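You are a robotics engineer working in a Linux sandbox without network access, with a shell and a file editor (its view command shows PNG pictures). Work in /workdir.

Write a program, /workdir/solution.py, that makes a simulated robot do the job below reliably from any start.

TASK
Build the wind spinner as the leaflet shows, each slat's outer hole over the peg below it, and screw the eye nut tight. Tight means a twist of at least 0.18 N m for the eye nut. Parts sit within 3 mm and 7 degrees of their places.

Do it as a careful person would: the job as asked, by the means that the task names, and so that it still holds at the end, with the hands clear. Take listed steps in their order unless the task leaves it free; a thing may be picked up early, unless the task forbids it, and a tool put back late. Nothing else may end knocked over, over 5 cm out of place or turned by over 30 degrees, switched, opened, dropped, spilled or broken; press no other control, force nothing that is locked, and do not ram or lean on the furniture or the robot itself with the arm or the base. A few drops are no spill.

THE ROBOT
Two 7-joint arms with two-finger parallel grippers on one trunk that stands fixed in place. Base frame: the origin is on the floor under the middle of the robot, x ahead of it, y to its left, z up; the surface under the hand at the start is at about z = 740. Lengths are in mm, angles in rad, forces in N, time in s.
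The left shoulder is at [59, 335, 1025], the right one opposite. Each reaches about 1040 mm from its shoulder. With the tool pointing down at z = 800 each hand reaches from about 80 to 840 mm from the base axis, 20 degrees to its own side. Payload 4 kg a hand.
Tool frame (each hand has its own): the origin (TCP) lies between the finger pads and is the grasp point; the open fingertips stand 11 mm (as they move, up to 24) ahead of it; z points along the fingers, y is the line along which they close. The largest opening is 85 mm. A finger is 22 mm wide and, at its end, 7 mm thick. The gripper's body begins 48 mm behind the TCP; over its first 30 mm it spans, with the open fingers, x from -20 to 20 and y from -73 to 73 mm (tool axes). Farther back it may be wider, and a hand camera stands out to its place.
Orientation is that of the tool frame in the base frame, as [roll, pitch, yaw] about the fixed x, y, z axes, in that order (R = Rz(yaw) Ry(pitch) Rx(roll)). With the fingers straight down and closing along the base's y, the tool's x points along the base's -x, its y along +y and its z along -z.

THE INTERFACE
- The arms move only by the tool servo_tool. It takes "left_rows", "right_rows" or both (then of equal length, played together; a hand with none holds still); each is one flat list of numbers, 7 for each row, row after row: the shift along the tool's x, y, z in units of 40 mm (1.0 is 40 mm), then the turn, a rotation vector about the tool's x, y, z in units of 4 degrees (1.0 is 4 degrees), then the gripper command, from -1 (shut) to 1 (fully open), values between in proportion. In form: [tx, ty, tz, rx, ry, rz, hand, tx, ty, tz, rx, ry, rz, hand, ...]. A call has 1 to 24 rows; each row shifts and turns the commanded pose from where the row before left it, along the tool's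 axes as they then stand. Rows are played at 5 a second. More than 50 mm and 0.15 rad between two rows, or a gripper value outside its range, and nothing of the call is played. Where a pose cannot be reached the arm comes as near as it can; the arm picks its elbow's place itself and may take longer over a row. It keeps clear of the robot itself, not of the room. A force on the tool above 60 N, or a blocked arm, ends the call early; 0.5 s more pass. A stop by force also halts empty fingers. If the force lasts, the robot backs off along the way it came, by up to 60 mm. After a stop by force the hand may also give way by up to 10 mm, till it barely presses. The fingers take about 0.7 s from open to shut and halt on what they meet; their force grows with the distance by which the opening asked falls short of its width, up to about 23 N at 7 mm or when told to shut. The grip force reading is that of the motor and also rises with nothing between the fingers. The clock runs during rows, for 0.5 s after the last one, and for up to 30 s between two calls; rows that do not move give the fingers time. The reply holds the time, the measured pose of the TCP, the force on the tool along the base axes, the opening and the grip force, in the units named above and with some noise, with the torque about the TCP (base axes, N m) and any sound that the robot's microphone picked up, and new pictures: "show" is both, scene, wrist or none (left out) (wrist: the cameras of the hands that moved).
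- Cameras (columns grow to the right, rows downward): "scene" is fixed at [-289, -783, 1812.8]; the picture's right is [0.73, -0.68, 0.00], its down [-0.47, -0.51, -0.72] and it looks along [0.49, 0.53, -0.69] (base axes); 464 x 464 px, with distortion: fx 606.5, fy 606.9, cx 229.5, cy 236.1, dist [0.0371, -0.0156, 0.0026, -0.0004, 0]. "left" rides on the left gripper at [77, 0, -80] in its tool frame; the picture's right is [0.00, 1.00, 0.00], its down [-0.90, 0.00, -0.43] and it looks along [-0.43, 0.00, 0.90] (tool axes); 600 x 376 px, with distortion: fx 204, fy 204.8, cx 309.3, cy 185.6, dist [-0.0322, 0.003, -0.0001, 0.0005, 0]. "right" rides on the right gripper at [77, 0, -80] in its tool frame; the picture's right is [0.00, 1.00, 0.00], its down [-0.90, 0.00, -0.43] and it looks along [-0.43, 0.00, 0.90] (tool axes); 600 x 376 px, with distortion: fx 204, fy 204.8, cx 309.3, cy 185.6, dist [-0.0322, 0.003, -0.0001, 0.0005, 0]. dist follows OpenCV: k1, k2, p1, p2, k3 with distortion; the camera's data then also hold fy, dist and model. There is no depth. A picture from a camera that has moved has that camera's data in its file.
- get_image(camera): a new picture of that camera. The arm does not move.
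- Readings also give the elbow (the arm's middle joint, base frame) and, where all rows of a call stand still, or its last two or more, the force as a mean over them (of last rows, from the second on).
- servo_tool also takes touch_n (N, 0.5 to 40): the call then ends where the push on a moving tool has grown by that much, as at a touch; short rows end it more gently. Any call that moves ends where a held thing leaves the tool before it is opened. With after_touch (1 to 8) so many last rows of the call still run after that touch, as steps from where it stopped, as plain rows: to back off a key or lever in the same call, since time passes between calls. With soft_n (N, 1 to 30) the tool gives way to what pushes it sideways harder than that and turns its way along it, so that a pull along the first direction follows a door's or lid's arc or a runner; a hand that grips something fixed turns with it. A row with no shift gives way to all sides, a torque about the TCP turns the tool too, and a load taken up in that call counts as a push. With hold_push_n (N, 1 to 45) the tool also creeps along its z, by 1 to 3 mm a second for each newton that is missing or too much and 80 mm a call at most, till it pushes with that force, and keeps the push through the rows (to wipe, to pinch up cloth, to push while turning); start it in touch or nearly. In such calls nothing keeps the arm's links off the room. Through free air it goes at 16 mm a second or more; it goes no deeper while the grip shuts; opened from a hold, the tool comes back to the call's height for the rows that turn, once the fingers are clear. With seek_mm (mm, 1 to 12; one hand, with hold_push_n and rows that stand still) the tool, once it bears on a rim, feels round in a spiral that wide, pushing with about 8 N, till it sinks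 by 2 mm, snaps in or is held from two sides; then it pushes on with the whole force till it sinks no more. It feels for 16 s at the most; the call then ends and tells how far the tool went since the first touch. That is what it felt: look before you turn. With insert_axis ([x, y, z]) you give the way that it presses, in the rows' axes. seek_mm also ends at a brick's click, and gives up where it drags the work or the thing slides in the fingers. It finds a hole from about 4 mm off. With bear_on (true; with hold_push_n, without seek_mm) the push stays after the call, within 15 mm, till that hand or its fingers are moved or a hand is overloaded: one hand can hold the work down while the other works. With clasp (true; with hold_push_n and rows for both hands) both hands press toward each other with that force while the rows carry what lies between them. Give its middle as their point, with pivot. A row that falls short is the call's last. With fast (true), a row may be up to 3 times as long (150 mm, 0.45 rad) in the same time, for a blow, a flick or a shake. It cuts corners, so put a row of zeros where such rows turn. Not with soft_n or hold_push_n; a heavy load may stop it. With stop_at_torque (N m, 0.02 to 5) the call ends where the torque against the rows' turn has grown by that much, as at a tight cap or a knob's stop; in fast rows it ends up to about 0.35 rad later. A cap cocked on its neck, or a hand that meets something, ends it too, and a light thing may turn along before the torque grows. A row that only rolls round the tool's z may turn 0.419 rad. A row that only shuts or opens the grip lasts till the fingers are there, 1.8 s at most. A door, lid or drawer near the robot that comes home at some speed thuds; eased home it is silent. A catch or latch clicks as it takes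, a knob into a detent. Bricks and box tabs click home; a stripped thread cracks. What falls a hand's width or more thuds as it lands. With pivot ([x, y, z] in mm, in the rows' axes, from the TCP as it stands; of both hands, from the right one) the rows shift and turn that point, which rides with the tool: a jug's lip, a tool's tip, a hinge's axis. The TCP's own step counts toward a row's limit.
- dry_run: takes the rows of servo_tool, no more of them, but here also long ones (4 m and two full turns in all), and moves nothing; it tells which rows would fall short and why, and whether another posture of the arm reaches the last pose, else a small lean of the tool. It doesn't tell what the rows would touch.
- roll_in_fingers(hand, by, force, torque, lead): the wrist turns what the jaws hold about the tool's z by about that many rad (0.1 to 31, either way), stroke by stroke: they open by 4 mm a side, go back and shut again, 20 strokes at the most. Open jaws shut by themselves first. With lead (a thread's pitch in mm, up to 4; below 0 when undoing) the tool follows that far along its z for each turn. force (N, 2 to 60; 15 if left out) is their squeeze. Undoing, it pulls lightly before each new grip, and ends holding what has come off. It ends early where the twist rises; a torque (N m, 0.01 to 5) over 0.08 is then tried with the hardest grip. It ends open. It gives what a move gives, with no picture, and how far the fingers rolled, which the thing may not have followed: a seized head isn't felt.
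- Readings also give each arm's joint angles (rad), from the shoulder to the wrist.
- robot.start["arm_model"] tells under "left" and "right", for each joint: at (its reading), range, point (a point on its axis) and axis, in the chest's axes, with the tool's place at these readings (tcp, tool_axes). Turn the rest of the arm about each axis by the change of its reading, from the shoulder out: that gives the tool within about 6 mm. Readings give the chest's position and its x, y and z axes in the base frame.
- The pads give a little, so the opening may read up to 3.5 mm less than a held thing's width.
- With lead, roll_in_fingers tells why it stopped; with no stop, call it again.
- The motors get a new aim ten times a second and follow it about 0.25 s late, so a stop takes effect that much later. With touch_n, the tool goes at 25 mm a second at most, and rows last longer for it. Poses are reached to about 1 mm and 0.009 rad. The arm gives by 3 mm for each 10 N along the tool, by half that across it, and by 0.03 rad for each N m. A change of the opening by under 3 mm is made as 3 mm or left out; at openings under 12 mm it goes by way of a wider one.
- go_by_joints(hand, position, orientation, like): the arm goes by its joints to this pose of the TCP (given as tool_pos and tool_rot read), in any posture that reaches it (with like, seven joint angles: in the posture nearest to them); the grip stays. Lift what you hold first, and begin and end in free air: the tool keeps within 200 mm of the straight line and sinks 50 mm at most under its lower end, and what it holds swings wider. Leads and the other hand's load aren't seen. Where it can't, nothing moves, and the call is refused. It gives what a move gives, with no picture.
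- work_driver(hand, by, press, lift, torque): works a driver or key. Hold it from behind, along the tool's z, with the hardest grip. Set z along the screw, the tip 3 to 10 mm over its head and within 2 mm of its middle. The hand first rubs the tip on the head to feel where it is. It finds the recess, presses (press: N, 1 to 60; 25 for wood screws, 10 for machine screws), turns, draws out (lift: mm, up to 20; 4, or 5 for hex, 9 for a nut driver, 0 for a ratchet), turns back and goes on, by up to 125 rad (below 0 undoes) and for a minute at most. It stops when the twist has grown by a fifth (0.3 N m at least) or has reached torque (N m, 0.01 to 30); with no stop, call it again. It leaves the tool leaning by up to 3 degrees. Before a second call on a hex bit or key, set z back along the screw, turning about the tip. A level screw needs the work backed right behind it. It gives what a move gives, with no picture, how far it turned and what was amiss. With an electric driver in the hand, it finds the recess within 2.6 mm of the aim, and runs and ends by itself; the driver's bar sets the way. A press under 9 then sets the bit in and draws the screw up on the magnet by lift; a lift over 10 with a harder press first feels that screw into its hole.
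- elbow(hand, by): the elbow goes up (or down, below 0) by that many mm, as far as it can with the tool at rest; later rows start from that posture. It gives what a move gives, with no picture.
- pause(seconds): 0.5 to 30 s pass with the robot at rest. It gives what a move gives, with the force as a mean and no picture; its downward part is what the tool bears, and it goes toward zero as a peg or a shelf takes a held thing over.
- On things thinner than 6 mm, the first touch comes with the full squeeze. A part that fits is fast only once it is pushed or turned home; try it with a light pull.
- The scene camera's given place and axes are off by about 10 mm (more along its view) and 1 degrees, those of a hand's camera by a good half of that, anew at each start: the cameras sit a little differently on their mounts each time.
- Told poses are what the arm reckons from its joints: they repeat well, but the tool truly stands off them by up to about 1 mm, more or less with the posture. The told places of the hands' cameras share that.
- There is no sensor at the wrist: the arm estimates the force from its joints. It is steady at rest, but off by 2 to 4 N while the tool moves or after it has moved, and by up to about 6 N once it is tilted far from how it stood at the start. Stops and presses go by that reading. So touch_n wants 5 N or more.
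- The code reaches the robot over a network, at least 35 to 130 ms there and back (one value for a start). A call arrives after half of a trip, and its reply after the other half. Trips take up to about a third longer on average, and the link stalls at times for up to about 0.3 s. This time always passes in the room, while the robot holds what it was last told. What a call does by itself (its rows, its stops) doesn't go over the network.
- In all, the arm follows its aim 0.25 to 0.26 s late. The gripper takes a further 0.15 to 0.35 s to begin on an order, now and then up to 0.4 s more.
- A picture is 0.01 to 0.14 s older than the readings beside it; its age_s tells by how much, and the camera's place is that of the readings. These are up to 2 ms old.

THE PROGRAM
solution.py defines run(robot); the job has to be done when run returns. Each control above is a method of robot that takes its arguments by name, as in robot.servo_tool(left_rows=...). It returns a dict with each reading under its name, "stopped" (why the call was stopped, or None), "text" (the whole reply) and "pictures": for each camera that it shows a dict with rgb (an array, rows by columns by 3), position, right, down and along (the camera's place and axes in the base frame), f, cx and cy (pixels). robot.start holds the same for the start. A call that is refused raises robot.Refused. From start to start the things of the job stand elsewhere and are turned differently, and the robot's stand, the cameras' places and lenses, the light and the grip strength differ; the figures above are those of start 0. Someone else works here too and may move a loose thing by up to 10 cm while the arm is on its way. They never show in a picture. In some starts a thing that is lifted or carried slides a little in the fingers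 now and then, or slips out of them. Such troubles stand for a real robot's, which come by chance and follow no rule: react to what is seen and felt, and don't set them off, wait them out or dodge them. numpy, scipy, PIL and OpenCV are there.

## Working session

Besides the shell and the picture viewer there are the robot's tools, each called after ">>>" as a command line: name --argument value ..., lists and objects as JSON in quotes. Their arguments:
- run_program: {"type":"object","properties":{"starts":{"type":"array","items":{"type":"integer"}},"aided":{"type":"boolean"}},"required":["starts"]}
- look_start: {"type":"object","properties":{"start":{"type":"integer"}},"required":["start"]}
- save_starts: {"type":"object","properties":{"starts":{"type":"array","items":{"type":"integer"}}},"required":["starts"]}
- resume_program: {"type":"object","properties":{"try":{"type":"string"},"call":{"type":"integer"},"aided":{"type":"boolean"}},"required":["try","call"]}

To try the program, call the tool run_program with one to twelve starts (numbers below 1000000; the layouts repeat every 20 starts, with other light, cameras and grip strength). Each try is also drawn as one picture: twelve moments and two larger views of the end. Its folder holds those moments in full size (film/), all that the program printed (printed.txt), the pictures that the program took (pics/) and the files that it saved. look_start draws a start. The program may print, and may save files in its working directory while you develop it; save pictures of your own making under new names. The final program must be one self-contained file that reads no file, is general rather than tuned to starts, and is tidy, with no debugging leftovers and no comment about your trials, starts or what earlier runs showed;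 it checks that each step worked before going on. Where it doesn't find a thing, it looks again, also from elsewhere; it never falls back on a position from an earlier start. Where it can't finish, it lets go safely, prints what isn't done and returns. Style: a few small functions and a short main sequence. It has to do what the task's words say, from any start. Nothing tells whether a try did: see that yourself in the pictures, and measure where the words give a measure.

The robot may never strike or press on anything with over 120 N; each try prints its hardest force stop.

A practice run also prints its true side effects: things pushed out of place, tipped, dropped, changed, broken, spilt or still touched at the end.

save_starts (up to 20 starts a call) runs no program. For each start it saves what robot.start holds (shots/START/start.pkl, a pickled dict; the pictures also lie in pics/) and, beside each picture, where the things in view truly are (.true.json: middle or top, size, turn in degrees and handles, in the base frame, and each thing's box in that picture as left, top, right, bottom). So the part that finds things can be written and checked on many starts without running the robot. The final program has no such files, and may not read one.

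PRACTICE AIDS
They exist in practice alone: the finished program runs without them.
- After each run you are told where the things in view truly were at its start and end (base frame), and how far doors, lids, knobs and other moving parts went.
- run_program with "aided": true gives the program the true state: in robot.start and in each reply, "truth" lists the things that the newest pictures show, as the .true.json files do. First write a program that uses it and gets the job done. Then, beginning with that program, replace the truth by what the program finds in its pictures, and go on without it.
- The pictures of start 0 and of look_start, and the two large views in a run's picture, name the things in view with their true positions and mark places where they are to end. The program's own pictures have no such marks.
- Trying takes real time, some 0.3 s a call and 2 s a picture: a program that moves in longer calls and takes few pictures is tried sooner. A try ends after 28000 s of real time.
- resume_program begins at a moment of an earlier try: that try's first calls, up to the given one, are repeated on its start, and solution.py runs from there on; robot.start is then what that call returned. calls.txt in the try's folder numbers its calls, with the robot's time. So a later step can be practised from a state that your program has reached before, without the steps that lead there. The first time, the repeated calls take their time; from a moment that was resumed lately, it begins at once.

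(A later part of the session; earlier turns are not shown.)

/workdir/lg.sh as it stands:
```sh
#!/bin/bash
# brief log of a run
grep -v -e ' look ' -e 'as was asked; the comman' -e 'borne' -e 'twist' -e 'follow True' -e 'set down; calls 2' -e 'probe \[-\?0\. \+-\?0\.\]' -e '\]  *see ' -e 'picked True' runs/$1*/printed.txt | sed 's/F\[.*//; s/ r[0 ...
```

>>> run_program --starts '[41,43,46,47,52,53,59,76]'

```text
start 41: the program ran to its end; ended at 1298 s after 572 calls; force stops 0; side effects: none; picture: runs/033_start41/film.png
truly, at the start (base frame, mm): spinner rod middle [425.0, -56.0, 845.0], turned 163.0 degrees; blue slat middle [576.0, 386.0, 750.0], turned 176.0 degrees; green slat middle [307.0, -261.0, 765.0], turned -82.0 degrees; yellow slat middle [376.0, 220.0, 765.0], turned -90.0 degrees; orange slat middle [501.0, -369.0, 765.0], turned 85.0 degrees; red slat middle [436.0, 230.0, 765.0], turned 90.0 degrees; red slat middle [376.0, -290.0, 765.0], turned -90.0 degrees; orange slat middle [294.0, 214.0, 765.0], turned 103.0 degrees; yellow slat middle [556.0, -280.0, 765.0], turned 90.0 degrees; green slat middle [495.0, 327.0, 765.0], turned 110.0 degrees; blue slat middle [436.0, -270.0, 765.0], turned -90.0 degrees; pine bead middle [556.0, 170.0, 764.0], turned -90.0 degrees; eye nut middle [313.0, 28.0, 764.0], turned 18.0 degrees; grey work board middle [436.0, -30.0, 747.0], turned -90.0 degrees; wind spinner leaflet middle [698.0, -30.0, 873.0], turned -90.0 degrees
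truly, at the end (base frame, mm): spinner rod middle [424.0, -53.0, 845.0], turned 164.0 degrees; blue slat middle [423.0, -53.0, 904.0], turned 164.0 degrees; green slat middle [423.0, -53.0, 800.0], turned 4.0 degrees; yellow slat middle [423.0, -53.0, 878.0], turned 125.0 degrees; orange slat middle [423.0, -53.0, 865.0], turned -76.0 degrees; red slat middle [423.0, -53.0, 852.0], turned 84.0 degrees; red slat middle [423.0, -53.0, 839.0], turned -116.0 degrees; orange slat middle [423.0, -53.0, 826.0], turned 44.0 degrees; yellow slat middle [423.0, -54.0, 813.0], turned -156.0 degrees; green slat middle [423.0, -53.0, 891.0], turned -36.0 degrees; blue slat middle [423.0, -53.0, 787.0], turned 164.0 degrees; pine bead middle [423.0, -53.0, 916.0], turned -88.0 degrees; eye nut middle [424.0, -53.0, 947.0], turned -84.0 degrees

[498 1124s r1849]       borne 0.12
[503 1138s r1945]    twist 180 35 0.3 -> 180 -0.01 r p[425.3 -54.4 964. ] F[ 2.9 -3.3  3.9] M[ 0.22 -0.07 -0.09] op6.9 gf21.0 
[504 1140s r1962]       borne 0.12
[509 1155s r2073]    twist 180 35 0.3 -> 180 -0.14 r p[425.1 -54.3 963.3] F[ 0.8 -0.9  4.3] M[ 0.16 -0.26 -0.05] op6.9 gf20.6 
[510 1157s r2092]       borne -0.06
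[515 1176s r2252]    twist 180 35 0.3 -> 180 -0.01 r p[425.4 -54.1 963.2] F[ 3.  -2.7  4.7] M[ 0.25 -0.14 -0.1 ] op6.9 gf20.5 
[516 1177s r2270]       borne 0.11
[521 1192s r2372]    twist 180 35 0.3 -> 180 -0.08 r p[425.1 -53.9 962.6] F[ 1.8 -0.6  4.2] M[-0.11 -0.28 -0.01] op6.9 gf20.5 
[522 1194s r2391]       borne -0.04
[527 1214s r2567]    twist 179 35 0.3 -> 179 -0.02 r p[424.8 -53.3 961.8] F[ 2.2 -1.6  2. ] M[ 0.54 -0.05 -0.13] op6.9 gf21.1 
[528 1215s r2581]       borne -0.04
[533 1230s r2689]    twist 180 35 0.3 -> 180 -0.14 r p[425.  -53.9 961.4] F[ 3.3 -1.6  2.5] M[ 0.37 -0.07 -0.02] op6.9 gf20.7 
[534 1232s r2707]       borne -0.09
[539 1249s r2811]    twist 180 35 0.3 -> 180 0.04 r p[425.1 -53.8 961.1] F[ 1.7 -1.5  5.1] M[ 0.2  -0.07 -0.1 ] op6.9 gf20.0 
[540 1251s r2816]       borne 0.08
[544 1259s r2829]   stopped: servo_tool stopped in row 5 (right hand): the torque grew by the amount asked; the commanded pose is now the measured one
[545 1262s r2832]    twist 180 35 0.3 -> 3 inf r p[422.8 -52.  960.9] F[-2.6 -0.9 -0.3] M[0.2  0.09 0.03] op6.9 gf20.5 
[546 1263s r2835]       borne inf
[551 1269s r2850]    twist 12 35 0.45 -> 12 0.1 r p[423.4 -53.  961. ] F[ 1.7 -1.8  2.6] M[0.47 0.1  0.05] op6.9 gf21.0 
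[552 1271s r2854]       borne 0.18
[556 1274s r2865]   stopped: servo_tool stopped in row 7 (right hand): the torque grew by the amount asked; the commanded pose is now the measured one
[557 1277s r2868]    twist 166 35 0.3 -> 15 inf r p[423.3 -52.6 960.9] F[-3.4 -2.6  2.1] M[ 0.36 -0.13 -0.03] op6.9 gf20.6 
[558 1278s r2870]       borne inf
[563 1284s r2884]    twist 12 35 0.45 -> 11 0.36 r p[423.5 -52.1 960.8] F[ 0.3 -0.7  3.1] M[0.36 0.18 0.02] op7.3 gf21.1 
[564 1286s r2887]       borne 0.41
[568 1289s r2897]   stopped: servo_tool stopped in row 6 (right hand): the torque grew by the amount asked; the commanded pose is now the measured one
[569 1292s r2902]    twist 12 35 0.45 -> 3 inf r p[423.5 -52.8 960.8] F[-2.1 -3.4  0.5] M[ 0.4   0.2  -0.06] op6.9 gf21.0 
[570 1294s r2905]       borne inf
[570 1294s r2905]   screwed; height 0.0
The wind spinner is built and its eye nut is tight.

start 43: the program ran to its end; ended at 1427 s after 641 calls; force stops 0; side effects: none; picture: runs/033_start43/film.png
truly, at the start (base frame, mm): spinner rod middle [399.0, 192.0, 845.0], turned -173.0 degrees; blue slat middle [460.0, 432.0, 765.0], turned 47.0 degrees; green slat middle [266.0, -190.0, 765.0], turned 90.0 degrees; yellow slat middle [386.0, 315.0, 765.0], turned 127.0 degrees; orange slat middle [441.0, -173.0, 765.0], turned 84.0 degrees; red slat middle [566.0, 436.0, 750.0], turned -84.0 degrees; red slat middle [326.0, -190.0, 765.0], turned -90.0 degrees; orange slat middle [250.0, 287.0, 765.0], turned 81.0 degrees; yellow slat middle [506.0, -180.0, 765.0], turned 90.0 degrees; green slat middle [290.0, 430.0, 765.0], turned -163.0 degrees; blue slat middle [386.0, -170.0, 765.0], turned -90.0 degrees; pine bead middle [506.0, 270.0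, 764.0], turned -90.0 degrees; eye nut middle [222.0, 158.0, 757.0], turned -76.0 degrees; grey work board middle [386.0, 70.0, 747.0], turned -90.0 degrees; wind spinner leaflet middle [648.0, 70.0, 873.0], turned -90.0 degrees
truly, at the end (base frame, mm): spinner rod middle [401.0, 194.0, 845.0], turned 178.0 degrees; blue slat middle [401.0, 194.0, 787.0], turned 178.0 degrees; green slat middle [401.0, 194.0, 891.0], turned -22.0 degrees; yellow slat middle [401.0, 193.0, 813.0], turned -142.0 degrees; orange slat middle [402.0, 194.0, 865.0], turned -62.0 degrees; red slat middle [401.0, 194.0, 839.0], turned -101.0 degrees; red slat middle [402.0, 194.0, 852.0], turned 98.0 degrees; orange slat middle [401.0, 193.0, 826.0], turned 58.0 degrees; yellow slat middle [402.0, 194.0, 878.0], turned 138.0 degrees; green slat middle [401.0, 194.0, 800.0], turned 18.0 degrees; blue slat middle [401.0, 194.0, 904.0], turned 178.0 degrees; pine bead middle [401.0, 194.0, 916.0], turned -127.0 degrees; eye nut middle [401.0, 194.0, 947.0], turned 39.0 degrees
.6 
[569 1243s r1753]       borne 0.09
[574 1258s r1842]    twist 180 35 0.3 -> 180 0.08 l p[397.3 192.9 964.5] F[ 0.2 -0.5 -5. ] M[-0.27 -0.28  0.05] op6.8 gf37.0 
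[575 1260s r1859]       borne 0.06
[580 1274s r1949]    twist 180 35 0.3 -> 180 0.08 l p[397.  192.6 964.1] F[ 0.6  1.4 -4.7] M[-0.09 -0.15 -0.06] op6.8 gf36.6 
[581 1276s r1961]       borne 0.13
[586 1290s r2050]    twist 180 35 0.3 -> 180 0.15 l p[397.3 193.2 963.7] F[-0.3 -2.2  0.2] M[-0.12 -0.27  0.12] op6.8 gf36.6 
[587 1292s r2057]       borne 0.18
[592 1306s r2148]    twist 180 35 0.3 -> 180 0.22 l p[396.8 192.8 963.2] F[-0.7 -2.2 -5.1] M[-0.11 -0.07  0.16] op6.8 gf36.5 
[593 1308s r2162]       borne 0.01
[598 1322s r2259]    twist 180 35 0.3 -> 180 0.21 l p[397.4 193.1 962.9] F[-1.5 -0.5 -5. ] M[-0.48 -0.23  0.13] op6.8 gf36.3 
[599 1324s r2273]       borne 0.21
[604 1341s r2404]    twist 180 35 0.3 -> 180 0.16 l p[397.7 192.9 962.2] F[-1.  -0.8 -4.8] M[-0.04 -0.13  0.05] op6.8 gf36.5 
[605 1344s r2415]       borne 0.1
[610 1358s r2509]    twist 180 35 0.3 -> 180 0.29 l p[397.  193.5 961.8] F[ 0.4  0.  -1.2] M[-0.27 -0.29  0.22] op6.8 gf37.1 
[611 1359s r2517]       borne 0.2
[616 1375s r2625]    twist 180 35 0.3 -> 180 0.0 l p[396.1 193.9 961.3] F[-0.7 -0.3 -2.6] M[-0.17 -0.28  0.06] op6.8 gf36.4 
[617 1376s r2633]       borne -0.07
[622 1390s r2728]    twist 180 35 0.3 -> 180 0.2 l p[397.2 192.6 960.8] F[-0.2  0.2 -2.8] M[-0.17 -0.29  0.06] op6.8 gf37.1 
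[623 1392s r2734]       borne 0.08
[627 1399s r2766]   stopped: servo_tool stopped in row 8 (left hand): the torque grew by the amount asked; the commanded pose is now the measured one
[628 1403s r2771]    twist 180 35 0.3 -> 25 inf l p[397.6 193.1 960.7] F[-3.9  1.6  0.6] M[-0.29 -0.17  0.08] op6.8 gf36.8 
[629 1405s r2776]       borne inf
[632 1407s r2798]   stopped: servo_tool stopped in row 6 (left hand): the torque grew by the amount asked; the commanded pose is now the measured one
[633 1410s r2805]    twist 12 35 0.45 -> 10 inf l p[401.3 192.6 960.7] F[-1.2  1.5  0.1] M[-0.4   0.03  0.08] op6.8 gf36.9 
[634 1411s r2811]       borne inf
[637 1413s r2831]   stopped: servo_tool stopped in row 6 (left hand): the torque grew by the amount asked; the commanded pose is now the measured one
[638 1416s r2837]    twist 12 35 0.45 -> 0 inf l p[399.1 192.  960.7] F[-2.9  2.2  1.4] M[-0.06  0.    0.21] op6.8 gf37.1 
[639 1417s r2843]       borne inf
[639 1417s r2843]   screwed; height 0.0
The wind spinner is built and its eye nut is tight.

start 46: the program ran to its end; ended at 1969 s after 836 calls; force stops 0; side effects: none; picture: runs/033_start46/film.png
truly, at the start (base frame, mm): spinner rod middle [434.0, -115.0, 845.0], turned -33.0 degrees; blue slat middle [572.0, 349.0, 750.0], turned -9.0 degrees; green slat middle [351.0, -361.0, 765.0], turned -93.0 degrees; yellow slat middle [426.0, 170.0, 765.0], turned -90.0 degrees; orange slat middle [546.0, -350.0, 765.0], turned -90.0 degrees; red slat middle [486.0, 180.0, 765.0], turned 90.0 degrees; red slat middle [414.0, -302.0, 765.0], turned 83.0 degrees; orange slat middle [376.0, 219.0, 765.0], turned -91.0 degrees; yellow slat middle [606.0, -330.0, 765.0], turned 90.0 degrees; green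 slat middle [652.0, 293.0, 764.0], turned 175.0 degrees; blue slat middle [495.0, -344.0, 765.0], turned -79.0 degrees; pine bead middle [606.0, 120.0, 764.0], turned -90.0 degrees; eye nut middle [409.0, -21.0, 764.0], turned 149.0 degrees; grey work board middle [486.0, -80.0, 747.0], turned -90.0 degrees; wind spinner leaflet middle [748.0, -80.0, 873.0], turned -90.0 degrees
truly, at the end (base frame, mm): spinner rod middle [441.0, -109.0, 845.0], turned -49.0 degrees; blue slat middle [441.0, -109.0, 904.0], turned -50.0 degrees; green slat middle [441.0, -109.0, 800.0], turned 150.0 degrees; yellow slat middle [441.0, -109.0, 878.0], turned -90.0 degrees; orange slat middle [441.0, -109.0, 826.0], turned -170.0 degrees; red slat middle [441.0, -109.0, 852.0], turned -130.0 degrees; red slat middle [441.0, -109.0, 839.0], turned 30.0 degrees; orange slat middle [441.0, -109.0, 865.0], turned 71.0 degrees; yellow slat middle [441.0, -109.0, 813.0], turned -10.0 degrees; green slat middle [441.0, -109.0, 891.0], turned 111.0 degrees; blue slat middle [441.0, -109.0, 787.0], turned -50.0 degrees; pine bead middle [441.0, -109.0, 916.0], turned 83.0 degrees; eye nut middle [441.0, -109.0, 947.0], turned -142.0 degrees; scrap tray middle [508.0, 810.0, 752.0], turned -90.0 degrees
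63 1800s r2331]    twist 180 35 0.3 -> 180 -0.01 r p[ 434.9 -114.1  965.1] F[-0.8 -1.2  3.7] M[0.12 0.12 0.  ] op6.7 gf40.8 
[764 1801s r2342]       borne 0.2
[768 1815s r2436]    twist 180 35 0.3 -> 180 -0.05 r p[ 435.2 -114.7  964.7] F[1.5 2.8 2.5] M[-0.03  0.12 -0.11] op6.7 gf40.2 
[769 1816s r2447]       borne 0.07
[774 1831s r2543]    twist 180 35 0.3 -> 180 -0.09 r p[ 434.9 -115.1  964.5] F[1.1 2.  1.7] M[-0.23  0.02 -0.11] op6.7 gf40.9 
[775 1832s r2553]       borne 0.0
[780 1846s r2651]    twist 180 35 0.3 -> 180 -0.08 r p[ 435.1 -115.7  963.8] F[ 3.8 -0.6  1. ] M[ 0.07  0.03 -0.01] op6.7 gf40.1 
[781 1848s r2661]       borne 0.17
[786 1862s r2770]    twist 180 35 0.3 -> 180 -0.09 r p[ 435.6 -115.4  963.4] F[0.2 0.4 3.2] M[-0.24 -0.12 -0.15] op6.7 gf40.3 
[787 1864s r2780]       borne 0.11
[792 1878s r2884]    twist 180 35 0.3 -> 180 -0.06 r p[ 435.4 -115.8  962.8] F[0.6 0.5 1.9] M[-0.24 -0.36 -0.18] op6.7 gf40.3 
[793 1879s r2895]       borne 0.12
[798 1894s r2998]    twist 180 35 0.3 -> 180 -0.11 r p[ 435.9 -115.3  962.6] F[2.1 0.2 0.2] M[-0.31 -0.01 -0.21] op6.7 gf40.9 
[799 1895s r3007]       borne 0.04
[804 1910s r3141]    twist 180 35 0.3 -> 180 -0.15 r p[ 435.1 -114.4  961.7] F[-0.8  1.3 -0.1] M[-0.03 -0.09 -0.28] op6.7 gf40.7 
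[805 1912s r3151]       borne 0.15
[809 1926s r3268]    twist 180 35 0.3 -> 180 -0.16 r p[ 435.7 -114.7  961.4] F[-0.2  2.5  1.6] M[ 0.08 -0.26 -0.22] op6.7 gf41.1 
[810 1927s r3277]       borne -0.1
[814 1935s r3316]   stopped: servo_tool stopped in row 13 (right hand): the torque grew by the amount asked; the commanded pose is now the measured one
[815 1940s r3323]    twist 180 35 0.3 -> 72 inf r p[ 435.3 -114.   962.5] F[-0.3 -0.2  0.4] M[ 0.03  0.29 -0.16] op6.7 gf41.1 
[816 1941s r3328]       borne inf
[819 1943s r3358]   stopped: servo_tool stopped in row 6 (right hand): the torque grew by the amount asked; the commanded pose is now the measured one
[820 1946s r3368]    twist 12 35 0.45 -> 10 inf r p[ 435.1 -113.4  961.2] F[ 0.3 -0.8  0.7] M[ 0.1   0.14 -0.05] op6.7 gf41.3 
[821 1948s r3376]       borne inf
[826 1953s r3408]    twist 12 35 0.45 -> 12 0.15 r p[ 435.1 -113.7  963. ] F[1.2 4.1 0.5] M[ 0.23 -0.11 -0.09] op6.7 gf40.6 
[827 1954s r3413]       borne 0.29
[832 1960s r3445]    twist 12 35 0.45 -> 12 0.34 r p[ 437.6 -113.3  963.5] F[1.1 2.9 3.2] M[ 0.5  -0.34 -0.04] op7.3 gf40.9 
[833 1962s r3457]       borne 0.44
[833 1962s r3457]   screwed; height 0.0
The wind spinner is built and its eye nut is tight.

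start 47: the program ran to its end; ended at 1385 s after 631 calls; force stops 0; side effects: none; picture: runs/033_start47/film.png
truly, at the start (base frame, mm): spinner rod middle [377.0, 29.0, 845.0], turned -10.0 degrees; blue slat middle [501.0, 311.0, 765.0], turned -46.0 degrees; green slat middle [316.0, -240.0, 765.0], turned 90.0 degrees; yellow slat middle [376.0, 270.0, 765.0], turned -90.0 degrees; orange slat middle [496.0, -250.0, 765.0], turned -90.0 degrees; red slat middle [436.0, 280.0, 765.0], turned 90.0 degrees; red slat middle [376.0, -240.0, 765.0], turned -90.0 degrees; orange slat middle [316.0, 313.0, 765.0], turned -76.0 degrees; yellow slat middle [542.0, -278.0, 765.0], turned 89.0 degrees; green slat middle [471.0, 411.0, 765.0], turned -5.0 degrees; blue slat middle [436.0, -220.0, 765.0], turned -90.0 degrees; pine bead middle [556.0, 220.0, 764.0], turned -90.0 degrees; eye nut middle [441.0, -103.0, 764.0], turned 34.0 degrees; wind spinner leaflet middle [698.0, 20.0, 873.0], turned -90.0 degrees; grey work board middle [436.0, 20.0, 747.0], turned -90.0 degrees
truly, at the end (base frame, mm): spinner rod middle [382.0, 25.0, 845.0], turned -21.0 degrees; blue slat middle [382.0, 26.0, 904.0], turned -22.0 degrees; green slat middle [382.0, 25.0, 800.0], turned 178.0 degrees; yellow slat middle [382.0, 25.0, 813.0], turned 18.0 degrees; orange slat middle [383.0, 25.0, 865.0], turned 98.0 degrees; red slat middle [382.0, 25.0, 839.0], turned 58.0 degrees; red slat middle [382.0, 25.0, 852.0], turned -103.0 degrees; orange slat middle [382.0, 25.0, 826.0], turned -142.0 degrees; yellow slat middle [382.0, 25.0, 878.0], turned -62.0 degrees; green slat middle [382.0, 25.0, 891.0], turned 138.0 degrees; blue slat middle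 [382.0, 25.0, 787.0], turned -22.0 degrees; pine bead middle [382.0, 25.0, 916.0], turned -92.0 degrees; eye nut middle [382.0, 25.0, 947.0], turned 152.0 degrees
 op6.8 gf28.7 
[568 1239s r2221]       borne 0.01
[573 1254s r2324]    twist 179 35 0.3 -> 179 0.19 l p[377.   28.6 963.2] F[ 1.6 -2.1  0.7] M[0.09 0.15 0.02] op6.8 gf28.9 
[574 1255s r2333]       borne 0.21
[578 1269s r2442]    twist 180 35 0.3 -> 180 -0.03 l p[376.8  28.6 962.9] F[ 2.7 -1.6  0.8] M[ 0.13 -0.07 -0.05] op6.8 gf28.9 
[579 1271s r2451]       borne 0.03
[583 1278s r2529]   stopped: servo_tool stopped in row 11 (left hand): the torque grew by the amount asked; the commanded pose is now the measured one
[584 1284s r2540]    twist 180 35 0.3 -> 58 inf l p[376.8  28.4 962.6] F[ 0.9 -0.9  0.5] M[ 0.43  0.18 -0.03] op6.8 gf28.9 
[585 1285s r2548]       borne inf
[589 1290s r2592]    twist 12 35 0.45 -> 12 -0.03 l p[376.5  28.2 962.5] F[-0.5 -0.7  0.7] M[ 0.25 -0.14 -0.15] op6.8 gf29.0 
[590 1291s r2602]       borne 0.12
[594 1298s r2680]    twist 117 35 0.3 -> 117 -0.07 l p[377.6  29.1 962.2] F[ 2.1 -2.4 -0.1] M[ 0.11 -0.39 -0.05] op6.8 gf28.8 
[595 1300s r2690]       borne -0.05
[600 1314s r2797]    twist 174 35 0.3 -> 174 -0.08 l p[377.1  28.6 961.8] F[ 2.3 -0.5  0.4] M[ 0.27 -0.1   0.09] op6.8 gf29.0 
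[601 1316s r2808]       borne -0.06
[606 1334s r2959]    twist 179 35 0.3 -> 179 -0.07 l p[376.8  28.3 961.3] F[ 2.5 -1.6  0.9] M[ 0.28  0.17 -0.1 ] op6.8 gf28.9 
[607 1335s r2971]       borne 0.04
[612 1350s r3095]    twist 180 35 0.3 -> 180 0.08 l p[376.7  28.4 960.9] F[ 1.4 -2.9 -0.5] M[ 0.44 -0.02  0.04] op6.8 gf28.7 
[613 1352s r3104]       borne 0.18
[617 1359s r3146]   stopped: servo_tool stopped in row 11 (left hand): the torque grew by the amount asked; the commanded pose is now the measured one
[618 1363s r3154]    twist 180 35 0.3 -> 54 inf l p[377.1  28.6 960.6] F[-1.5  1.3  0.9] M[0.53 0.03 0.03] op6.8 gf28.0 
[619 1364s r3160]       borne inf
[622 1367s r3186]   stopped: servo_tool stopped in row 6 (left hand): the torque grew by the amount asked; the commanded pose is now the measured one
[623 1370s r3194]    twist 12 35 0.45 -> 10 inf l p[380.6  26.2 960.6] F[ 0.6  0.6 -0.4] M[ 0.28  0.04 -0.01] op6.8 gf28.8 
[624 1371s r3200]       borne inf
[627 1373s r3224]   stopped: servo_tool stopped in row 6 (left hand): the torque grew by the amount asked; the commanded pose is now the measured one
[628 1376s r3231]    twist 12 35 0.45 -> 10 inf l p[378.5  27.7 960.6] F[ 0.1 -0.9  1. ] M[0.49 0.17 0.08] op6.8 gf29.0 
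[629 1378s r3237]       borne inf
[629 1378s r3237]   screwed; height 0.0
The wind spinner is built and its eye nut is tight.

start 52: the program ran to its end; ended at 1648 s after 619 calls; force stops 0; side effects: none; picture: runs/033_start52/film.png
truly, at the start (base frame, mm): spinner rod middle [486.0, 169.0, 845.0], turned 145.0 degrees; blue slat middle [603.0, 441.0, 761.0], turned -100.0 degrees; green slat middle [357.0, -267.0, 765.0], turned -86.0 degrees; yellow slat middle [383.0, 269.0, 765.0], turned 10.0 degrees; orange slat middle [539.0, -246.0, 765.0], turned -90.0 degrees; red slat middle [489.0, 328.0, 765.0], turned -91.0 degrees; red slat middle [431.0, -263.0, 765.0], turned -92.0 degrees; orange slat middle [533.0, 408.0, 765.0], turned 92.0 degrees; yellow slat middle [618.0, -301.0, 765.0], turned -87.0 degrees; green slat middle [631.0, 271.0, 765.0], turned -1.0 degrees; blue slat middle [480.0, -216.0, 765.0], turned -90.0 degrees; pine bead middle [603.0, 223.0, 764.0], turned -90.0 degrees; eye nut middle [433.0, -39.0, 764.0], turned 157.0 degrees; grey work board middle [481.0, 24.0, 747.0], turned -90.0 degrees; wind spinner leaflet middle [748.0, 20.0, 873.0], turned -90.0 degrees
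truly, at the end (base frame, mm): spinner rod middle [486.0, 169.0, 845.0], turned 145.0 degrees; blue slat middle [362.0, -134.0, 765.0], turned -90.0 degrees; green slat middle [357.0, -267.0, 765.0], turned -86.0 degrees; yellow slat middle [383.0, 269.0, 765.0], turned 10.0 degrees; orange slat middle [539.0, -246.0, 765.0], turned -90.0 degrees; red slat middle [489.0, 328.0, 765.0], turned -91.0 degrees; red slat middle [431.0, -263.0, 765.0], turned -92.0 degrees; orange slat middle [533.0, 408.0, 765.0], turned 92.0 degrees; yellow slat middle [618.0, -301.0, 765.0], turned -87.0 degrees; green slat middle [631.0, 271.0, 765.0], turned -1.0 degrees; blue slat middle [480.0, -216.0, 765.0], turned -90.0 degrees; pine bead middle [603.0, 223.0, 764.0], turned -90.0 degrees; eye nut middle [433.0, -39.0, 764.0], turned 157.0 degrees
ck blue [ 362.61 -134.06  754.13] h89.7 t0.0 right lean 35 w28 op44 r-15.4
[478 1306s r1069]   picked True hover fix [-0.06  0.93 -0.15 -0.    0.16 -0.21] r p[ 360.5 -190.5  989.7] F[ 1.8 -0.3 -0.9] M[0.09 0.35 0.09] op28.0 gf26.9 
[480 1308s r1070] REFUSED go_by_joints it found no way there; nothing moved
[483 1314s r1074] REFUSED go_by_joints it found no way there; nothing moved
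Trying again: the hand cannot bring the part to the rod.
[484 1316s r1074]   lay down
[486 1318s r1076] REFUSED go_by_joints it found no way there; nothing moved
[497 1338s r1091]   laid blue [ 361.22 -133.88  754.14] h89.5 t0.0
[527 1423s r1151]    inspect False NOT STACKED
[527 1423s r1154]    inspect False NOT STACKED
[527 1423s r1164] survey 12 of 12 foot [486.09 169.08 754.13] h-34.6 t0.0 ['nut [425.39 -58.68 768.01] h156.5 t102.9']
[527 1423s r1164] == step 0 blue
[527 1423s r1169]   pick blue [ 362.22 -133.98  754.13] h89.7 t0.0 right lean 35 w28 op44 r-22.9
[538 1461s r1192]   picked True hover fix [ 0.03  0.99 -0.06  0.   -0.04 -0.12] r p[ 360.2 -190.4  989.8] F[ 0.7 -0.5 -1.9] M[ 0.18  0.29 -0.08] op28.0 gf27.0 
[540 1462s r1193] REFUSED go_by_joints it found no way there; nothing moved
[543 1469s r1200] REFUSED go_by_joints it found no way there; nothing moved
Trying again: the hand cannot bring the part to the rod.
[544 1470s r1201]   lay down
[546 1472s r1203] REFUSED go_by_joints it found no way there; nothing moved
[558 1493s r1223]   laid blue [ 361.75 -134.22  754.14] h89.8 t0.0
[588 1578s r1286]    inspect False NOT STACKED
[588 1578s r1288]    inspect False NOT STACKED
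[588 1578s r1295] survey 12 of 12 foot [486.18 169.23 754.13] h-34.8 t0.0 ['nut [425.52 -58.69 768.13] h155.5 t104.0']
[588 1578s r1295] == step 0 blue
[588 1578s r1298]   pick blue [ 362.51 -133.89  754.13] h89.8 t0.0 right lean 35 w28 op44 r-31.4
[599 1608s r1323]   picked True hover fix [-0.26  0.96 -0.25  0.    0.2  -0.4 ] r p[ 360.7 -190.2  989.8] F[ 0.2  0.  -2.1] M[ 0.06  0.34 -0.19] op28.0 gf26.7 
[601 1609s r1324] REFUSED go_by_joints it found no way there; nothing moved
[604 1616s r1331] REFUSED go_by_joints it found no way there; nothing moved
Trying again: the hand cannot bring the part to the rod.
[605 1618s r1332]   lay down
[607 1619s r1334] REFUSED go_by_joints it found no way there; nothing moved
[618 1640s r1354]   laid blue [ 362.04 -135.    754.14] h89.7 t0.0
Stopped: too much went wrong. Not done: blue, green, yellow, orange, red, red, orange, yellow, green, blue, bead, nut.

start 53: the program ran to its end; ended at 1224 s after 373 calls; force stops 2, the hardest at 60 N; side effects: none; picture: runs/033_start53/film.png
truly, at the start (base frame, mm): spinner rod middle [411.0, 112.0, 845.0], turned -149.0 degrees; blue slat middle [518.0, 305.0, 765.0], turned 12.0 degrees; green slat middle [256.0, -288.0, 765.0], turned -94.0 degrees; yellow slat middle [330.0, 294.0, 765.0], turned 92.0 degrees; orange slat middle [446.0, -250.0, 765.0], turned -90.0 degrees; red slat middle [386.0, 280.0, 765.0], turned 90.0 degrees; red slat middle [326.0, -240.0, 765.0], turned -90.0 degrees; orange slat middle [266.0, 290.0, 765.0], turned -90.0 degrees; yellow slat middle [506.0, -230.0, 765.0], turned 90.0 degrees; green slat middle [459.0, 409.0, 765.0], turned 95.0 degrees; blue slat middle [389.0, -205.0, 765.0], turned 71.0 degrees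; pine bead middle [506.0, 220.0, 764.0], turned -90.0 degrees; eye nut middle [255.0, 36.0, 764.0], turned 118.0 degrees; wind spinner leaflet middle [648.0, 20.0, 873.0], turned -90.0 degrees; grey work board middle [386.0, 20.0, 747.0], turned -90.0 degrees
truly, at the end (base frame, mm): spinner rod middle [411.0, 112.0, 845.0], turned -149.0 degrees; blue slat middle [518.0, 305.0, 765.0], turned 12.0 degrees; green slat middle [256.0, -288.0, 765.0], turned -94.0 degrees; yellow slat middle [330.0, 294.0, 765.0], turned 92.0 degrees; orange slat middle [446.0, -250.0, 765.0], turned -90.0 degrees; red slat middle [386.0, 280.0, 765.0], turned 90.0 degrees; red slat middle [326.0, -240.0, 765.0], turned -90.0 degrees; orange slat middle [266.0, 290.0, 765.0], turned -90.0 degrees; yellow slat middle [506.0, -230.0, 765.0], turned 90.0 degrees; green slat middle [459.0, 409.0, 765.0], turned 95.0 degrees; blue slat middle [389.0, -205.0, 765.0], turned 71.0 degrees; pine bead middle [506.0, 220.0, 764.0], turned -90.0 degrees; eye nut middle [255.0, 36.0, 764.0], turned 118.0 degrees
ide); the commanded pose is now the measured one
Trying again: the left hand was stopped on its way.
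[258 857s r712]   stopped: servo_tool stopped in row 2 (left hand): the arm was blocked (hand on something outside); the commanded pose is now the measured one
[291 942s r772]    inspect False NOT STACKED
[291 942s r783] survey 12 of 12 foot [411.08 111.79 754.02] h30.5 t0.0 ['nut [236.71  25.25 768.56] h117.2 t106.1']
[291 942s r783] == step 0 blue
[291 942s r784]   pick blue [517.87 305.12 754.02] h-167.8 t0.0 left lean 35 w28 op44 r8.6
[294 974s r803]   stopped: servo_tool stopped in row 5 (left hand): the arm was blocked (hand on something outside); the commanded pose is now the measured one
Trying again: the left hand was stopped on its way.
[295 977s r804]   stopped: servo_tool stopped in row 2 (left hand): the arm was blocked (hand on something outside); the commanded pose is now the measured one
[328 1062s r864]    inspect False NOT STACKED
[328 1062s r871] survey 12 of 12 foot [411.19 111.78 754.02] h30.5 t0.0 ['nut [236.72  25.13 768.88] h117.6 t106.3']
[328 1062s r871] == step 0 blue
[328 1062s r872]   pick blue [517.87 305.17 754.02] h-167.6 t0.0 left lean 35 w28 op44 r8.6
[331 1090s r890]   stopped: servo_tool stopped in row 5 (left hand): the force on the tool passed its limit at 60 N (the readings are from after the stop); the commanded pose is now the measured one
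Trying again: the left hand was stopped on its way.
[332 1091s r890]   stopped: servo_tool stopped in row 2 (left hand): the arm was blocked (hand on something outside); the commanded pose is now the measured one
[365 1176s r951]    inspect False NOT STACKED
[365 1176s r966] survey 12 of 12 foot [411.17 111.86 754.02] h30.5 t0.0 ['nut [236.6   25.02 768.51] h117.6 t106.5']
[365 1176s r966] == step 0 blue
[365 1176s r966]   pick blue [517.8  305.17 754.02] h-167.6 t0.0 left lean 35 w28 op44 r8.6
[368 1212s r984]   stopped: servo_tool stopped in row 5 (left hand): the arm was blocked (hand on something outside); the commanded pose is now the measured one
Trying again: the left hand was stopped on its way.
[369 1214s r985]   stopped: servo_tool stopped in row 2 (left hand): the arm was blocked; the commanded pose is now the measured one
Stopped: too much went wrong. Not done: blue, green, yellow, orange, red, red, orange, yellow, green, blue, bead, nut.
[371 1216s r985]   stopped: servo_tool stopped in row 2 (left hand): the arm was blocked; the commanded pose is now the measured one

start 59: the program ran to its end; ended at 1735 s after 680 calls; force stops 0; side effects: none; picture: runs/033_start59/film.png
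truly, at the start (base frame, mm): spinner rod middle [377.0, 93.0, 845.0], turned 46.0 degrees; blue slat middle [544.0, 329.0, 765.0], turned -173.0 degrees; green slat middle [297.0, -225.0, 765.0], turned -62.0 degrees; yellow slat middle [375.0, 420.0, 765.0], turned 91.0 degrees; orange slat middle [496.0, -200.0, 765.0], turned -90.0 degrees; red slat middle [443.0, 398.0, 765.0], turned 84.0 degrees; red slat middle [376.0, -190.0, 765.0], turned -90.0 degrees; orange slat middle [316.0, 340.0, 765.0], turned -90.0 degrees; yellow slat middle [568.0, -220.0, 765.0], turned -95.0 degrees; green slat middle [616.0, 424.0, 756.0], turned 93.0 degrees; blue slat middle [436.0, -170.0, 765.0], turned -90.0 degrees; pine bead middle [556.0, 270.0, 764.0], turned -90.0 degrees; eye nut middle [452.0, -61.0, 764.0], turned 162.0 degrees; grey work board middle [436.0, 70.0, 747.0], turned -90.0 degrees; wind spinner leaflet middle [698.0, 70.0, 873.0], turned -90.0 degrees
truly, at the end (base frame, mm): spinner rod middle [377.0, 92.0, 845.0], turned 46.0 degrees; blue slat middle [377.0, 92.0, 904.0], turned 46.0 degrees; green slat middle [376.0, 92.0, 800.0], turned -114.0 degrees; yellow slat middle [377.0, 92.0, 813.0], turned 86.0 degrees; orange slat middle [376.0, 92.0, 865.0], turned 167.0 degrees; red slat middle [376.0, 92.0, 852.0], turned -33.0 degrees; red slat middle [377.0, 92.0, 839.0], turned 127.0 degrees; orange slat middle [377.0, 92.0, 826.0], turned -74.0 degrees; yellow slat middle [376.0, 92.0, 878.0], turned 6.0 degrees; green slat middle [376.0, 92.0, 891.0], turned -153.0 degrees; blue slat middle [377.0, 92.0, 787.0], turned 46.0 degrees; pine bead middle [376.0, 92.0, 915.0], turned -23.0 degrees; eye nut middle [458.0, -63.0, 764.0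], turned 167.0 degrees
[375.76  88.57 753.94] h-134.2 t0.0 ['nut [453.91 -85.02 768.04] h166.1 t101.1']
[452 1045s r1232] == step 11 nut
Trying again: no hand can get at the nut part.
[484 1141s r1303]    inspect False NOT STACKED
[484 1141s r1303]    follow True rod moved [ 0.01 -0.11] rod-top [ 0. -0.] turn 0.0
[484 1141s r1305] survey 1 of 1 foot [375.77  88.46 753.94] h-134.2 t0.0 ['nut [453.85 -84.89 767.77] h166.3 t100.0']
[484 1141s r1305] == step 11 nut
Trying again: no hand can get at the nut part.
[516 1236s r1366]    inspect False NOT STACKED
[516 1236s r1366]    follow True rod moved [-0.07  0.02] rod-top [-0. -0.] turn 0.0
[516 1236s r1368] survey 1 of 1 foot [375.7   88.48 753.94] h-134.2 t0.0 ['nut [453.98 -84.97 767.6 ] h167.5 t99.2']
[516 1236s r1368] == step 11 nut
Trying again: no hand can get at the nut part.
[548 1330s r1439]    inspect False NOT STACKED
[548 1330s r1439]    follow True rod moved [-0.    0.14] rod-top [0. 0.] turn 0.0
[548 1330s r1442] survey 1 of 1 foot [375.69  88.62 753.94] h-134.2 t0.0 ['nut [454.1  -84.96 767.47] h167.3 t98.8']
[548 1330s r1442] == step 11 nut
Trying again: no hand can get at the nut part.
[580 1426s r1516]    inspect False NOT STACKED
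[580 1426s r1516]    follow True rod moved [ 0.06 -0.17] rod-top [-0.  0.] turn -0.0
[580 1426s r1519] survey 1 of 1 foot [375.75  88.45 753.94] h-134.2 t0.0 ['nut [453.68 -85.06 767.68] h165.4 t101.1']
[580 1426s r1519] == step 11 nut
Trying again: no hand can get at the nut part.
[612 1523s r1586]    inspect False NOT STACKED
[612 1523s r1586]    follow True rod moved [-0.01  0.03] rod-top [0. 0.] turn -0.0
[612 1523s r1590] survey 1 of 1 foot [375.74  88.47 753.94] h-134.2 t0.0 ['nut [453.9  -85.07 768.17] h165.1 t102.2']
[612 1523s r1590] == step 11 nut
Trying again: no hand can get at the nut part.
[644 1620s r1657]    inspect False NOT STACKED
[644 1620s r1657]    follow True rod moved [0.03 0.11] rod-top [0. 0.] turn -0.0
[644 1620s r1660] survey 1 of 1 foot [375.78  88.58 753.94] h-134.2 t0.0 ['nut [453.72 -84.9  768.34] h164.5 t103.8']
[644 1620s r1660] == step 11 nut
Trying again: no hand can get at the nut part.
[676 1716s r1724]    inspect False NOT STACKED
[676 1716s r1724]    follow True rod moved [-0.04 -0.06] rod-top [0. 0.] turn 0.0
[676 1716s r1726] survey 1 of 1 foot [375.74  88.52 753.94] h-134.2 t0.0 ['nut [453.84 -85.18 768.32] h164.9 t104.0']
[676 1716s r1726] == step 11 nut
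Trying again: no hand can get at the nut part.
Stopped: too much went wrong. Not done: nut.

start 76: the program ran to its end; ended at 1282 s after 535 calls; force stops 0; side effects: none; picture: runs/033_start76/film.png
truly, at the start (base frame, mm): spinner rod middle [476.0, 130.0, 845.0], turned 43.0 degrees; blue slat middle [658.0, 405.0, 762.0], turned -179.0 degrees; green slat middle [372.0, -176.0, 765.0], turned 84.0 degrees; yellow slat middle [634.0, 497.0, 757.0], turned 146.0 degrees; orange slat middle [546.0, -200.0, 765.0], turned -90.0 degrees; red slat middle [505.0, 338.0, 765.0], turned -109.0 degrees; red slat middle [426.0, -190.0, 765.0], turned -90.0 degrees; orange slat middle [366.0, 340.0, 765.0], turned -90.0 degrees; yellow slat middle [606.0, -180.0, 765.0], turned 90.0 degrees; green slat middle [642.0, 324.0, 765.0], turned -5.0 degrees; blue slat middle [486.0, -170.0, 765.0], turned -90.0 degrees; pine bead middle [606.0, 270.0, 764.0], turned -90.0 degrees; eye nut middle [535.0, 21.0, 764.0], turned -53.0 degrees; grey work board middle [486.0, 70.0, 747.0], turned -90.0 degrees; wind spinner leaflet middle [748.0, 70.0, 873.0], turned -90.0 degrees
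truly, at the end (base frame, mm): blue slat middle [479.0, 132.0, 904.0], turned 40.0 degrees; green slat middle [479.0, 132.0, 891.0], turned -160.0 degrees; yellow slat middle [480.0, 132.0, 878.0], turned 0.0 degrees; orange slat middle [479.0, 132.0, 865.0], turned 160.0 degrees; red slat middle [480.0, 131.0, 839.0], turned 120.0 degrees; red slat middle [479.0, 132.0, 852.0], turned -40.0 degrees; orange slat middle [480.0, 132.0, 826.0], turned -80.0 degrees; yellow slat middle [480.0, 132.0, 813.0], turned 80.0 degrees; green slat middle [480.0, 132.0, 800.0], turned -121.0 degrees; blue slat middle [480.0, 132.0, 787.0], turned 40.0 degrees; pine bead middle [479.0, 132.0, 916.0], turned 104.0 degrees; eye nut middle [480.0, 132.0, 947.0], turned -130.0 degrees
1087s r1600]       borne 0.0
[461 1101s r1704]    twist 180 35 0.3 -> 180 0.02 l p[476.3 129.2 967.8] F[ 1.6 -2.7  4.7] M[-0.36 -0.18  0.04] op6.7 gf40.8 
[462 1103s r1719]       borne 0.0
[467 1118s r1819]    twist 180 35 0.3 -> 180 0.14 l p[476.7 130.2 967.2] F[ 1.3 -1.   2.7] M[0.05 0.   0.14] op6.7 gf41.4 
[468 1120s r1832]       borne -0.02
[473 1135s r1940]    twist 180 35 0.3 -> 180 -0.14 l p[476.8 131.  966.2] F[0.5 0.5 3.1] M[-0.13 -0.09 -0.16] op6.7 gf40.5 
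[474 1137s r1954]       borne -0.01
[479 1154s r2093]    twist 180 35 0.3 -> 180 0.13 l p[476.4 129.6 965.4] F[ 1.4 -2.   4.2] M[-0.17  0.02  0.07] op6.7 gf41.0 
[480 1156s r2105]       borne -0.04
[485 1172s r2224]    twist 180 35 0.3 -> 180 0.15 l p[476.6 130.1 965.6] F[ 0.4 -2.9  3.3] M[ 0.02 -0.13  0.09] op6.7 gf40.2 
[486 1173s r2235]       borne 0.13
[491 1188s r2338]    twist 180 35 0.3 -> 180 0.03 l p[476.9 129.5 964.8] F[ 1.  -2.9  2.9] M[ 0.   -0.14 -0.01] op6.7 gf40.8 
[492 1189s r2347]       borne -0.01
[497 1204s r2451]    twist 180 35 0.3 -> 181 0.08 l p[476.4 129.  963.8] F[ 0.2 -3.8  1.8] M[-0.27 -0.02  0.11] op6.7 gf40.9 
[498 1205s r2460]       borne -0.01
[503 1221s r2573]    twist 180 35 0.3 -> 180 0.04 l p[476.4 129.7 964.1] F[ 1.  -2.2  2.5] M[ 0.07 -0.07  0.04] op6.7 gf40.7 
[504 1222s r2582]       borne 0.01
[509 1228s r2634]    twist 30 35 0.3 -> 30 -0.16 l p[476.5 130.6 964.1] F[-1.5 -0.6  1.2] M[ 0.22 -0.2  -0.2 ] op6.7 gf40.9 
[510 1230s r2643]       borne 0.04
[514 1243s r2710]    twist 164 35 0.3 -> 164 0.31 l p[476.9 130.7 962.7] F[ 1.3 -1.1  3. ] M[-0.07 -0.22  0.07] op7.3 gf41.2 
[515 1245s r2714]       borne 0.29
[519 1252s r2727]   stopped: servo_tool stopped in row 6 (left hand): the torque grew by the amount asked; the commanded pose is now the measured one
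[520 1255s r2730]    twist 179 35 0.3 -> 2 inf l p[476.4 131.4 963.9] F[-3.   1.3  2.2] M[ 0.08 -0.03  0.12] op6.7 gf40.8 
[521 1256s r2732]       borne inf
[526 1262s r2744]    twist 12 35 0.45 -> 12 0.51 l p[478.7 131.1 963.9] F[0.6 0.6 5.2] M[-0.07 -0.19  0.15] op7.3 gf40.8 
[527 1264s r2748]       borne 0.42
[531 1268s r2759]   stopped: servo_tool stopped in row 6 (left hand): the torque grew by the amount asked; the commanded pose is now the measured one
[532 1270s r2762]    twist 12 35 0.45 -> 3 inf l p[477.6 129.5 962.9] F[-2.7  1.9  1.4] M[-0.07  0.03 -0.01] op6.7 gf40.4 
[533 1272s r2765]       borne inf
[533 1272s r2765]   screwed; height 0.0
The wind spinner is built and its eye nut is tight.
```

```bash
cd /workdir; ./lg.sh 033_start53 220 | head -14; awk '$1>=28 && $1<=40 || /not arr/' runs/033_start53/trace.txt | cut -c1-300 | head -24; ls runs/033_start53/film
```

```text
[32 91s] survey 12 of 12 foot [411.07 111.68 754.02] h31.1 t0.0 ['nut [236.72  24.98 768.59] h117.5 t105.7']
[32 91s] == step 0 blue
[32 91s]   pick blue [517.75 305.09 754.02] h-167.8 t0.0 left lean 35 w28 op44 r8.6
[35 134s]   stopped: servo_tool stopped in row 5 (left hand): the arm was blocked (hand on something outside); the commanded pose is now the measured one
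Trying again: the left hand was stopped on its way.
[36 136s]   stopped: servo_tool stopped in row 2 (left hand): the arm was blocked (hand on something outside); the commanded pose is now the measured one
[69 222s]    inspect False NOT STACKED
[69 222s] survey 12 of 12 foot [411.   111.81 754.02] h30.2 t0.0 ['nut [236.64  25.15 768.82] h117.4 t106.1']
[69 222s] == step 0 blue
[69 222s]   pick blue [517.68 305.05 754.02] h-167.8 t0.0 left lean 35 w28 op44 r8.6
[72 261s]   stopped: servo_tool stopped in row 5 (left hand): the arm was blocked (hand on something outside); the commanded pose is now the measured one
Trying again: the left hand was stopped on its way.
[73 263s]   stopped: servo_tool stopped in row 2 (left hand): the arm was blocked (hand on something outside); the commanded pose is now the measured one
[106 348s]    inspect False NOT STACKED
28 81.8 servo r n1  p[ 469.8 -250.2  999.9] r[179.8 -24.8   5.1] F[1.2 0.7 1.3] M[-0.24  0.29 -0.07] op85.2 gf0.1 q[ 0.27  0.05  0.03  2.07  0.11  0.59 -0.23] 
29 84.9 go_by r n0  p[ 380.2 -220.   995.1] r[165.2   4.9 -35. ] F[-0.1 -1.6 -2.2] M[-0.03  0.05 -0.08] op85.2 gf0.1 q[ 0.4   0.32  0.02  1.68  0.07  1.41 -1.  ] 
30 85.8 servo r n1  p[ 380.3 -220.1  995. ] r[165.2   4.9 -35. ] F[ 0.  -1.6 -2.2] M[-0.04  0.02 -0.1 ] op85.2 gf0.1 q[ 0.4   0.32  0.01  1.68  0.07  1.41 -1.  ] 
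31 90.1 go_by r n0  p[ 399.5 -119.8 1000.3] r[-180.  -20.  -80.] F[ 0.2  0.8 -0.9] M[-0.55 -0.06  0.06] op85.2 gf0.1 q[ 0.79  0.39  0.02  1.58  0.29  1.38 -2.25] 
32 90.9 servo r n1  p[ 399.5 -119.9 1000. ] r[-180.   -20.   -79.9] F[ 0.1  0.8 -0.9] M[-0.54 -0.1   0.06] op85.2 gf0.0 q[ 0.79  0.39  0.02  1.58  0.29  1.38 -2.25] 
33 127.9 go_by r n0  p[ 380.2 -519.9 1060.2] r[180.    0.1  59.8] F[ 0.7 -0.6 -0.1] M[ 0.01  0.1  -0.09] op85.2 gf0.1 q[-0.52  0.16  0.02  1.64 -0.    1.34  1.58] 
34 133.8 go_by l n0  p[573.2 317.1 990.2] r[-179.9    0.3   12.1] F[-0.5  0.5  0. ] M[ 0.03  0.07 -0.01] op85.2 gf0.1 q[ 0.04  0.53  0.03  1.32 -0.01  1.29 -0.22] 
35 136.2 servo l n5  p[559.8 316.4 880. ] r[179.8  25.8  11.8] F[ 0.1  0.9 -1.1] M[-0.08  0.18 -0.12] op85.2 gf0.1 q[-0.02  0.94  0.    1.01 -0.08  1.64 -0.17] stopped in row 5 (left hand): the arm was blocked (hand on something outside); the commanded pose is now the measured one
   not arrived: miss [ 12.79   0.54 -40.9   -1.74   9.05   0.29]
36 138.0 servo l n2  p[558.4 319.4 911.6] r[179.9  26.4  11.8] F[-1.   0.7 -1.4] M[0.06 0.14 0.16] op85.2 gf0.2 q[-0.03  0.91  0.01  0.96 -0.08  1.72 -0.17] stopped in row 2 (left hand): the arm was blocked (hand on something outside); the commanded pose is now the measured one
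   not arrived: miss [31.15  3.47 31.43  0.08 -0.63  0.03]
37 139.0 servo r n2  p[ 381.9 -519.4 1129.3] r[179.9   0.1  59.8] F[ 0.4  0.  -1.2] M[-0.08  0.18  0.08] op85.2 gf0.1 q[-0.51  0.14  0.03  1.44 -0.    1.56  1.58] 
38 140.4 go_by r n0  p[ 379.9 -520.1 1060.4] r[180.    0.1  59.8] F[ 1.5 -0.1 -1.8] M[-0.09  0.25 -0.02] op85.2 gf0.0 q[-0.52  0.16  0.03  1.64 -0.    1.35  1.59] 
39 141.6 servo l n3  p[ 558.7  319.  1012.1] r[179.9  26.3  11.8] F[-1.   0.5 -1.6] M[-0.06  0.14  0.01] op85.2 gf0.0 q[-0.03  0.86  0.01  0.74 -0.09  1.99 -0.19] 
40 149.7 go_by l n0  p[ 329.9  249.9 1011.7] r[179.9 -25.  179.9] F[-1.2  0.4 -0.5] M[ 0.21  0.05 -0.08] op85.2 gf0.1 q[-0.6   0.63 -1.29  1.69  0.31  1.62  2.36] 
   not arrived: miss [ 12.82   0.35 -42.2   -1.89   8.9    0.13]
   not arrived: miss [30.79  4.64 31.87 -0.03 -0.42  0.06]
   not arrived: miss [ 13.14   1.91 -42.6   -1.94   8.89   0.14]
   not arrived: miss [16.1   2.78 33.47 -0.12  0.27  0.14]
   not arrived: miss [ 13.23   0.54 -41.    -1.99   8.76   0.04]
   not arrived: miss [32.12  3.44 32.31 -0.01 -0.41  0.05]
   not arrived: miss [ 13.47   0.62 -40.7   -1.84   8.92   0.26]
   not arrived: miss [36.49  2.85 28.67 -0.06 -1.48  0.24]
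   not arrived: miss [ 13.45   1.22 -41.7   -1.91   8.49   0.24]
00_0s.png
01_47s.png
02_81s.png
03_158s.png
04_202s.png
05_285s.png
06_384s.png
07_476s.png
08_613s.png
09_815s.png
10_1030s.png
11_1224s.png
```

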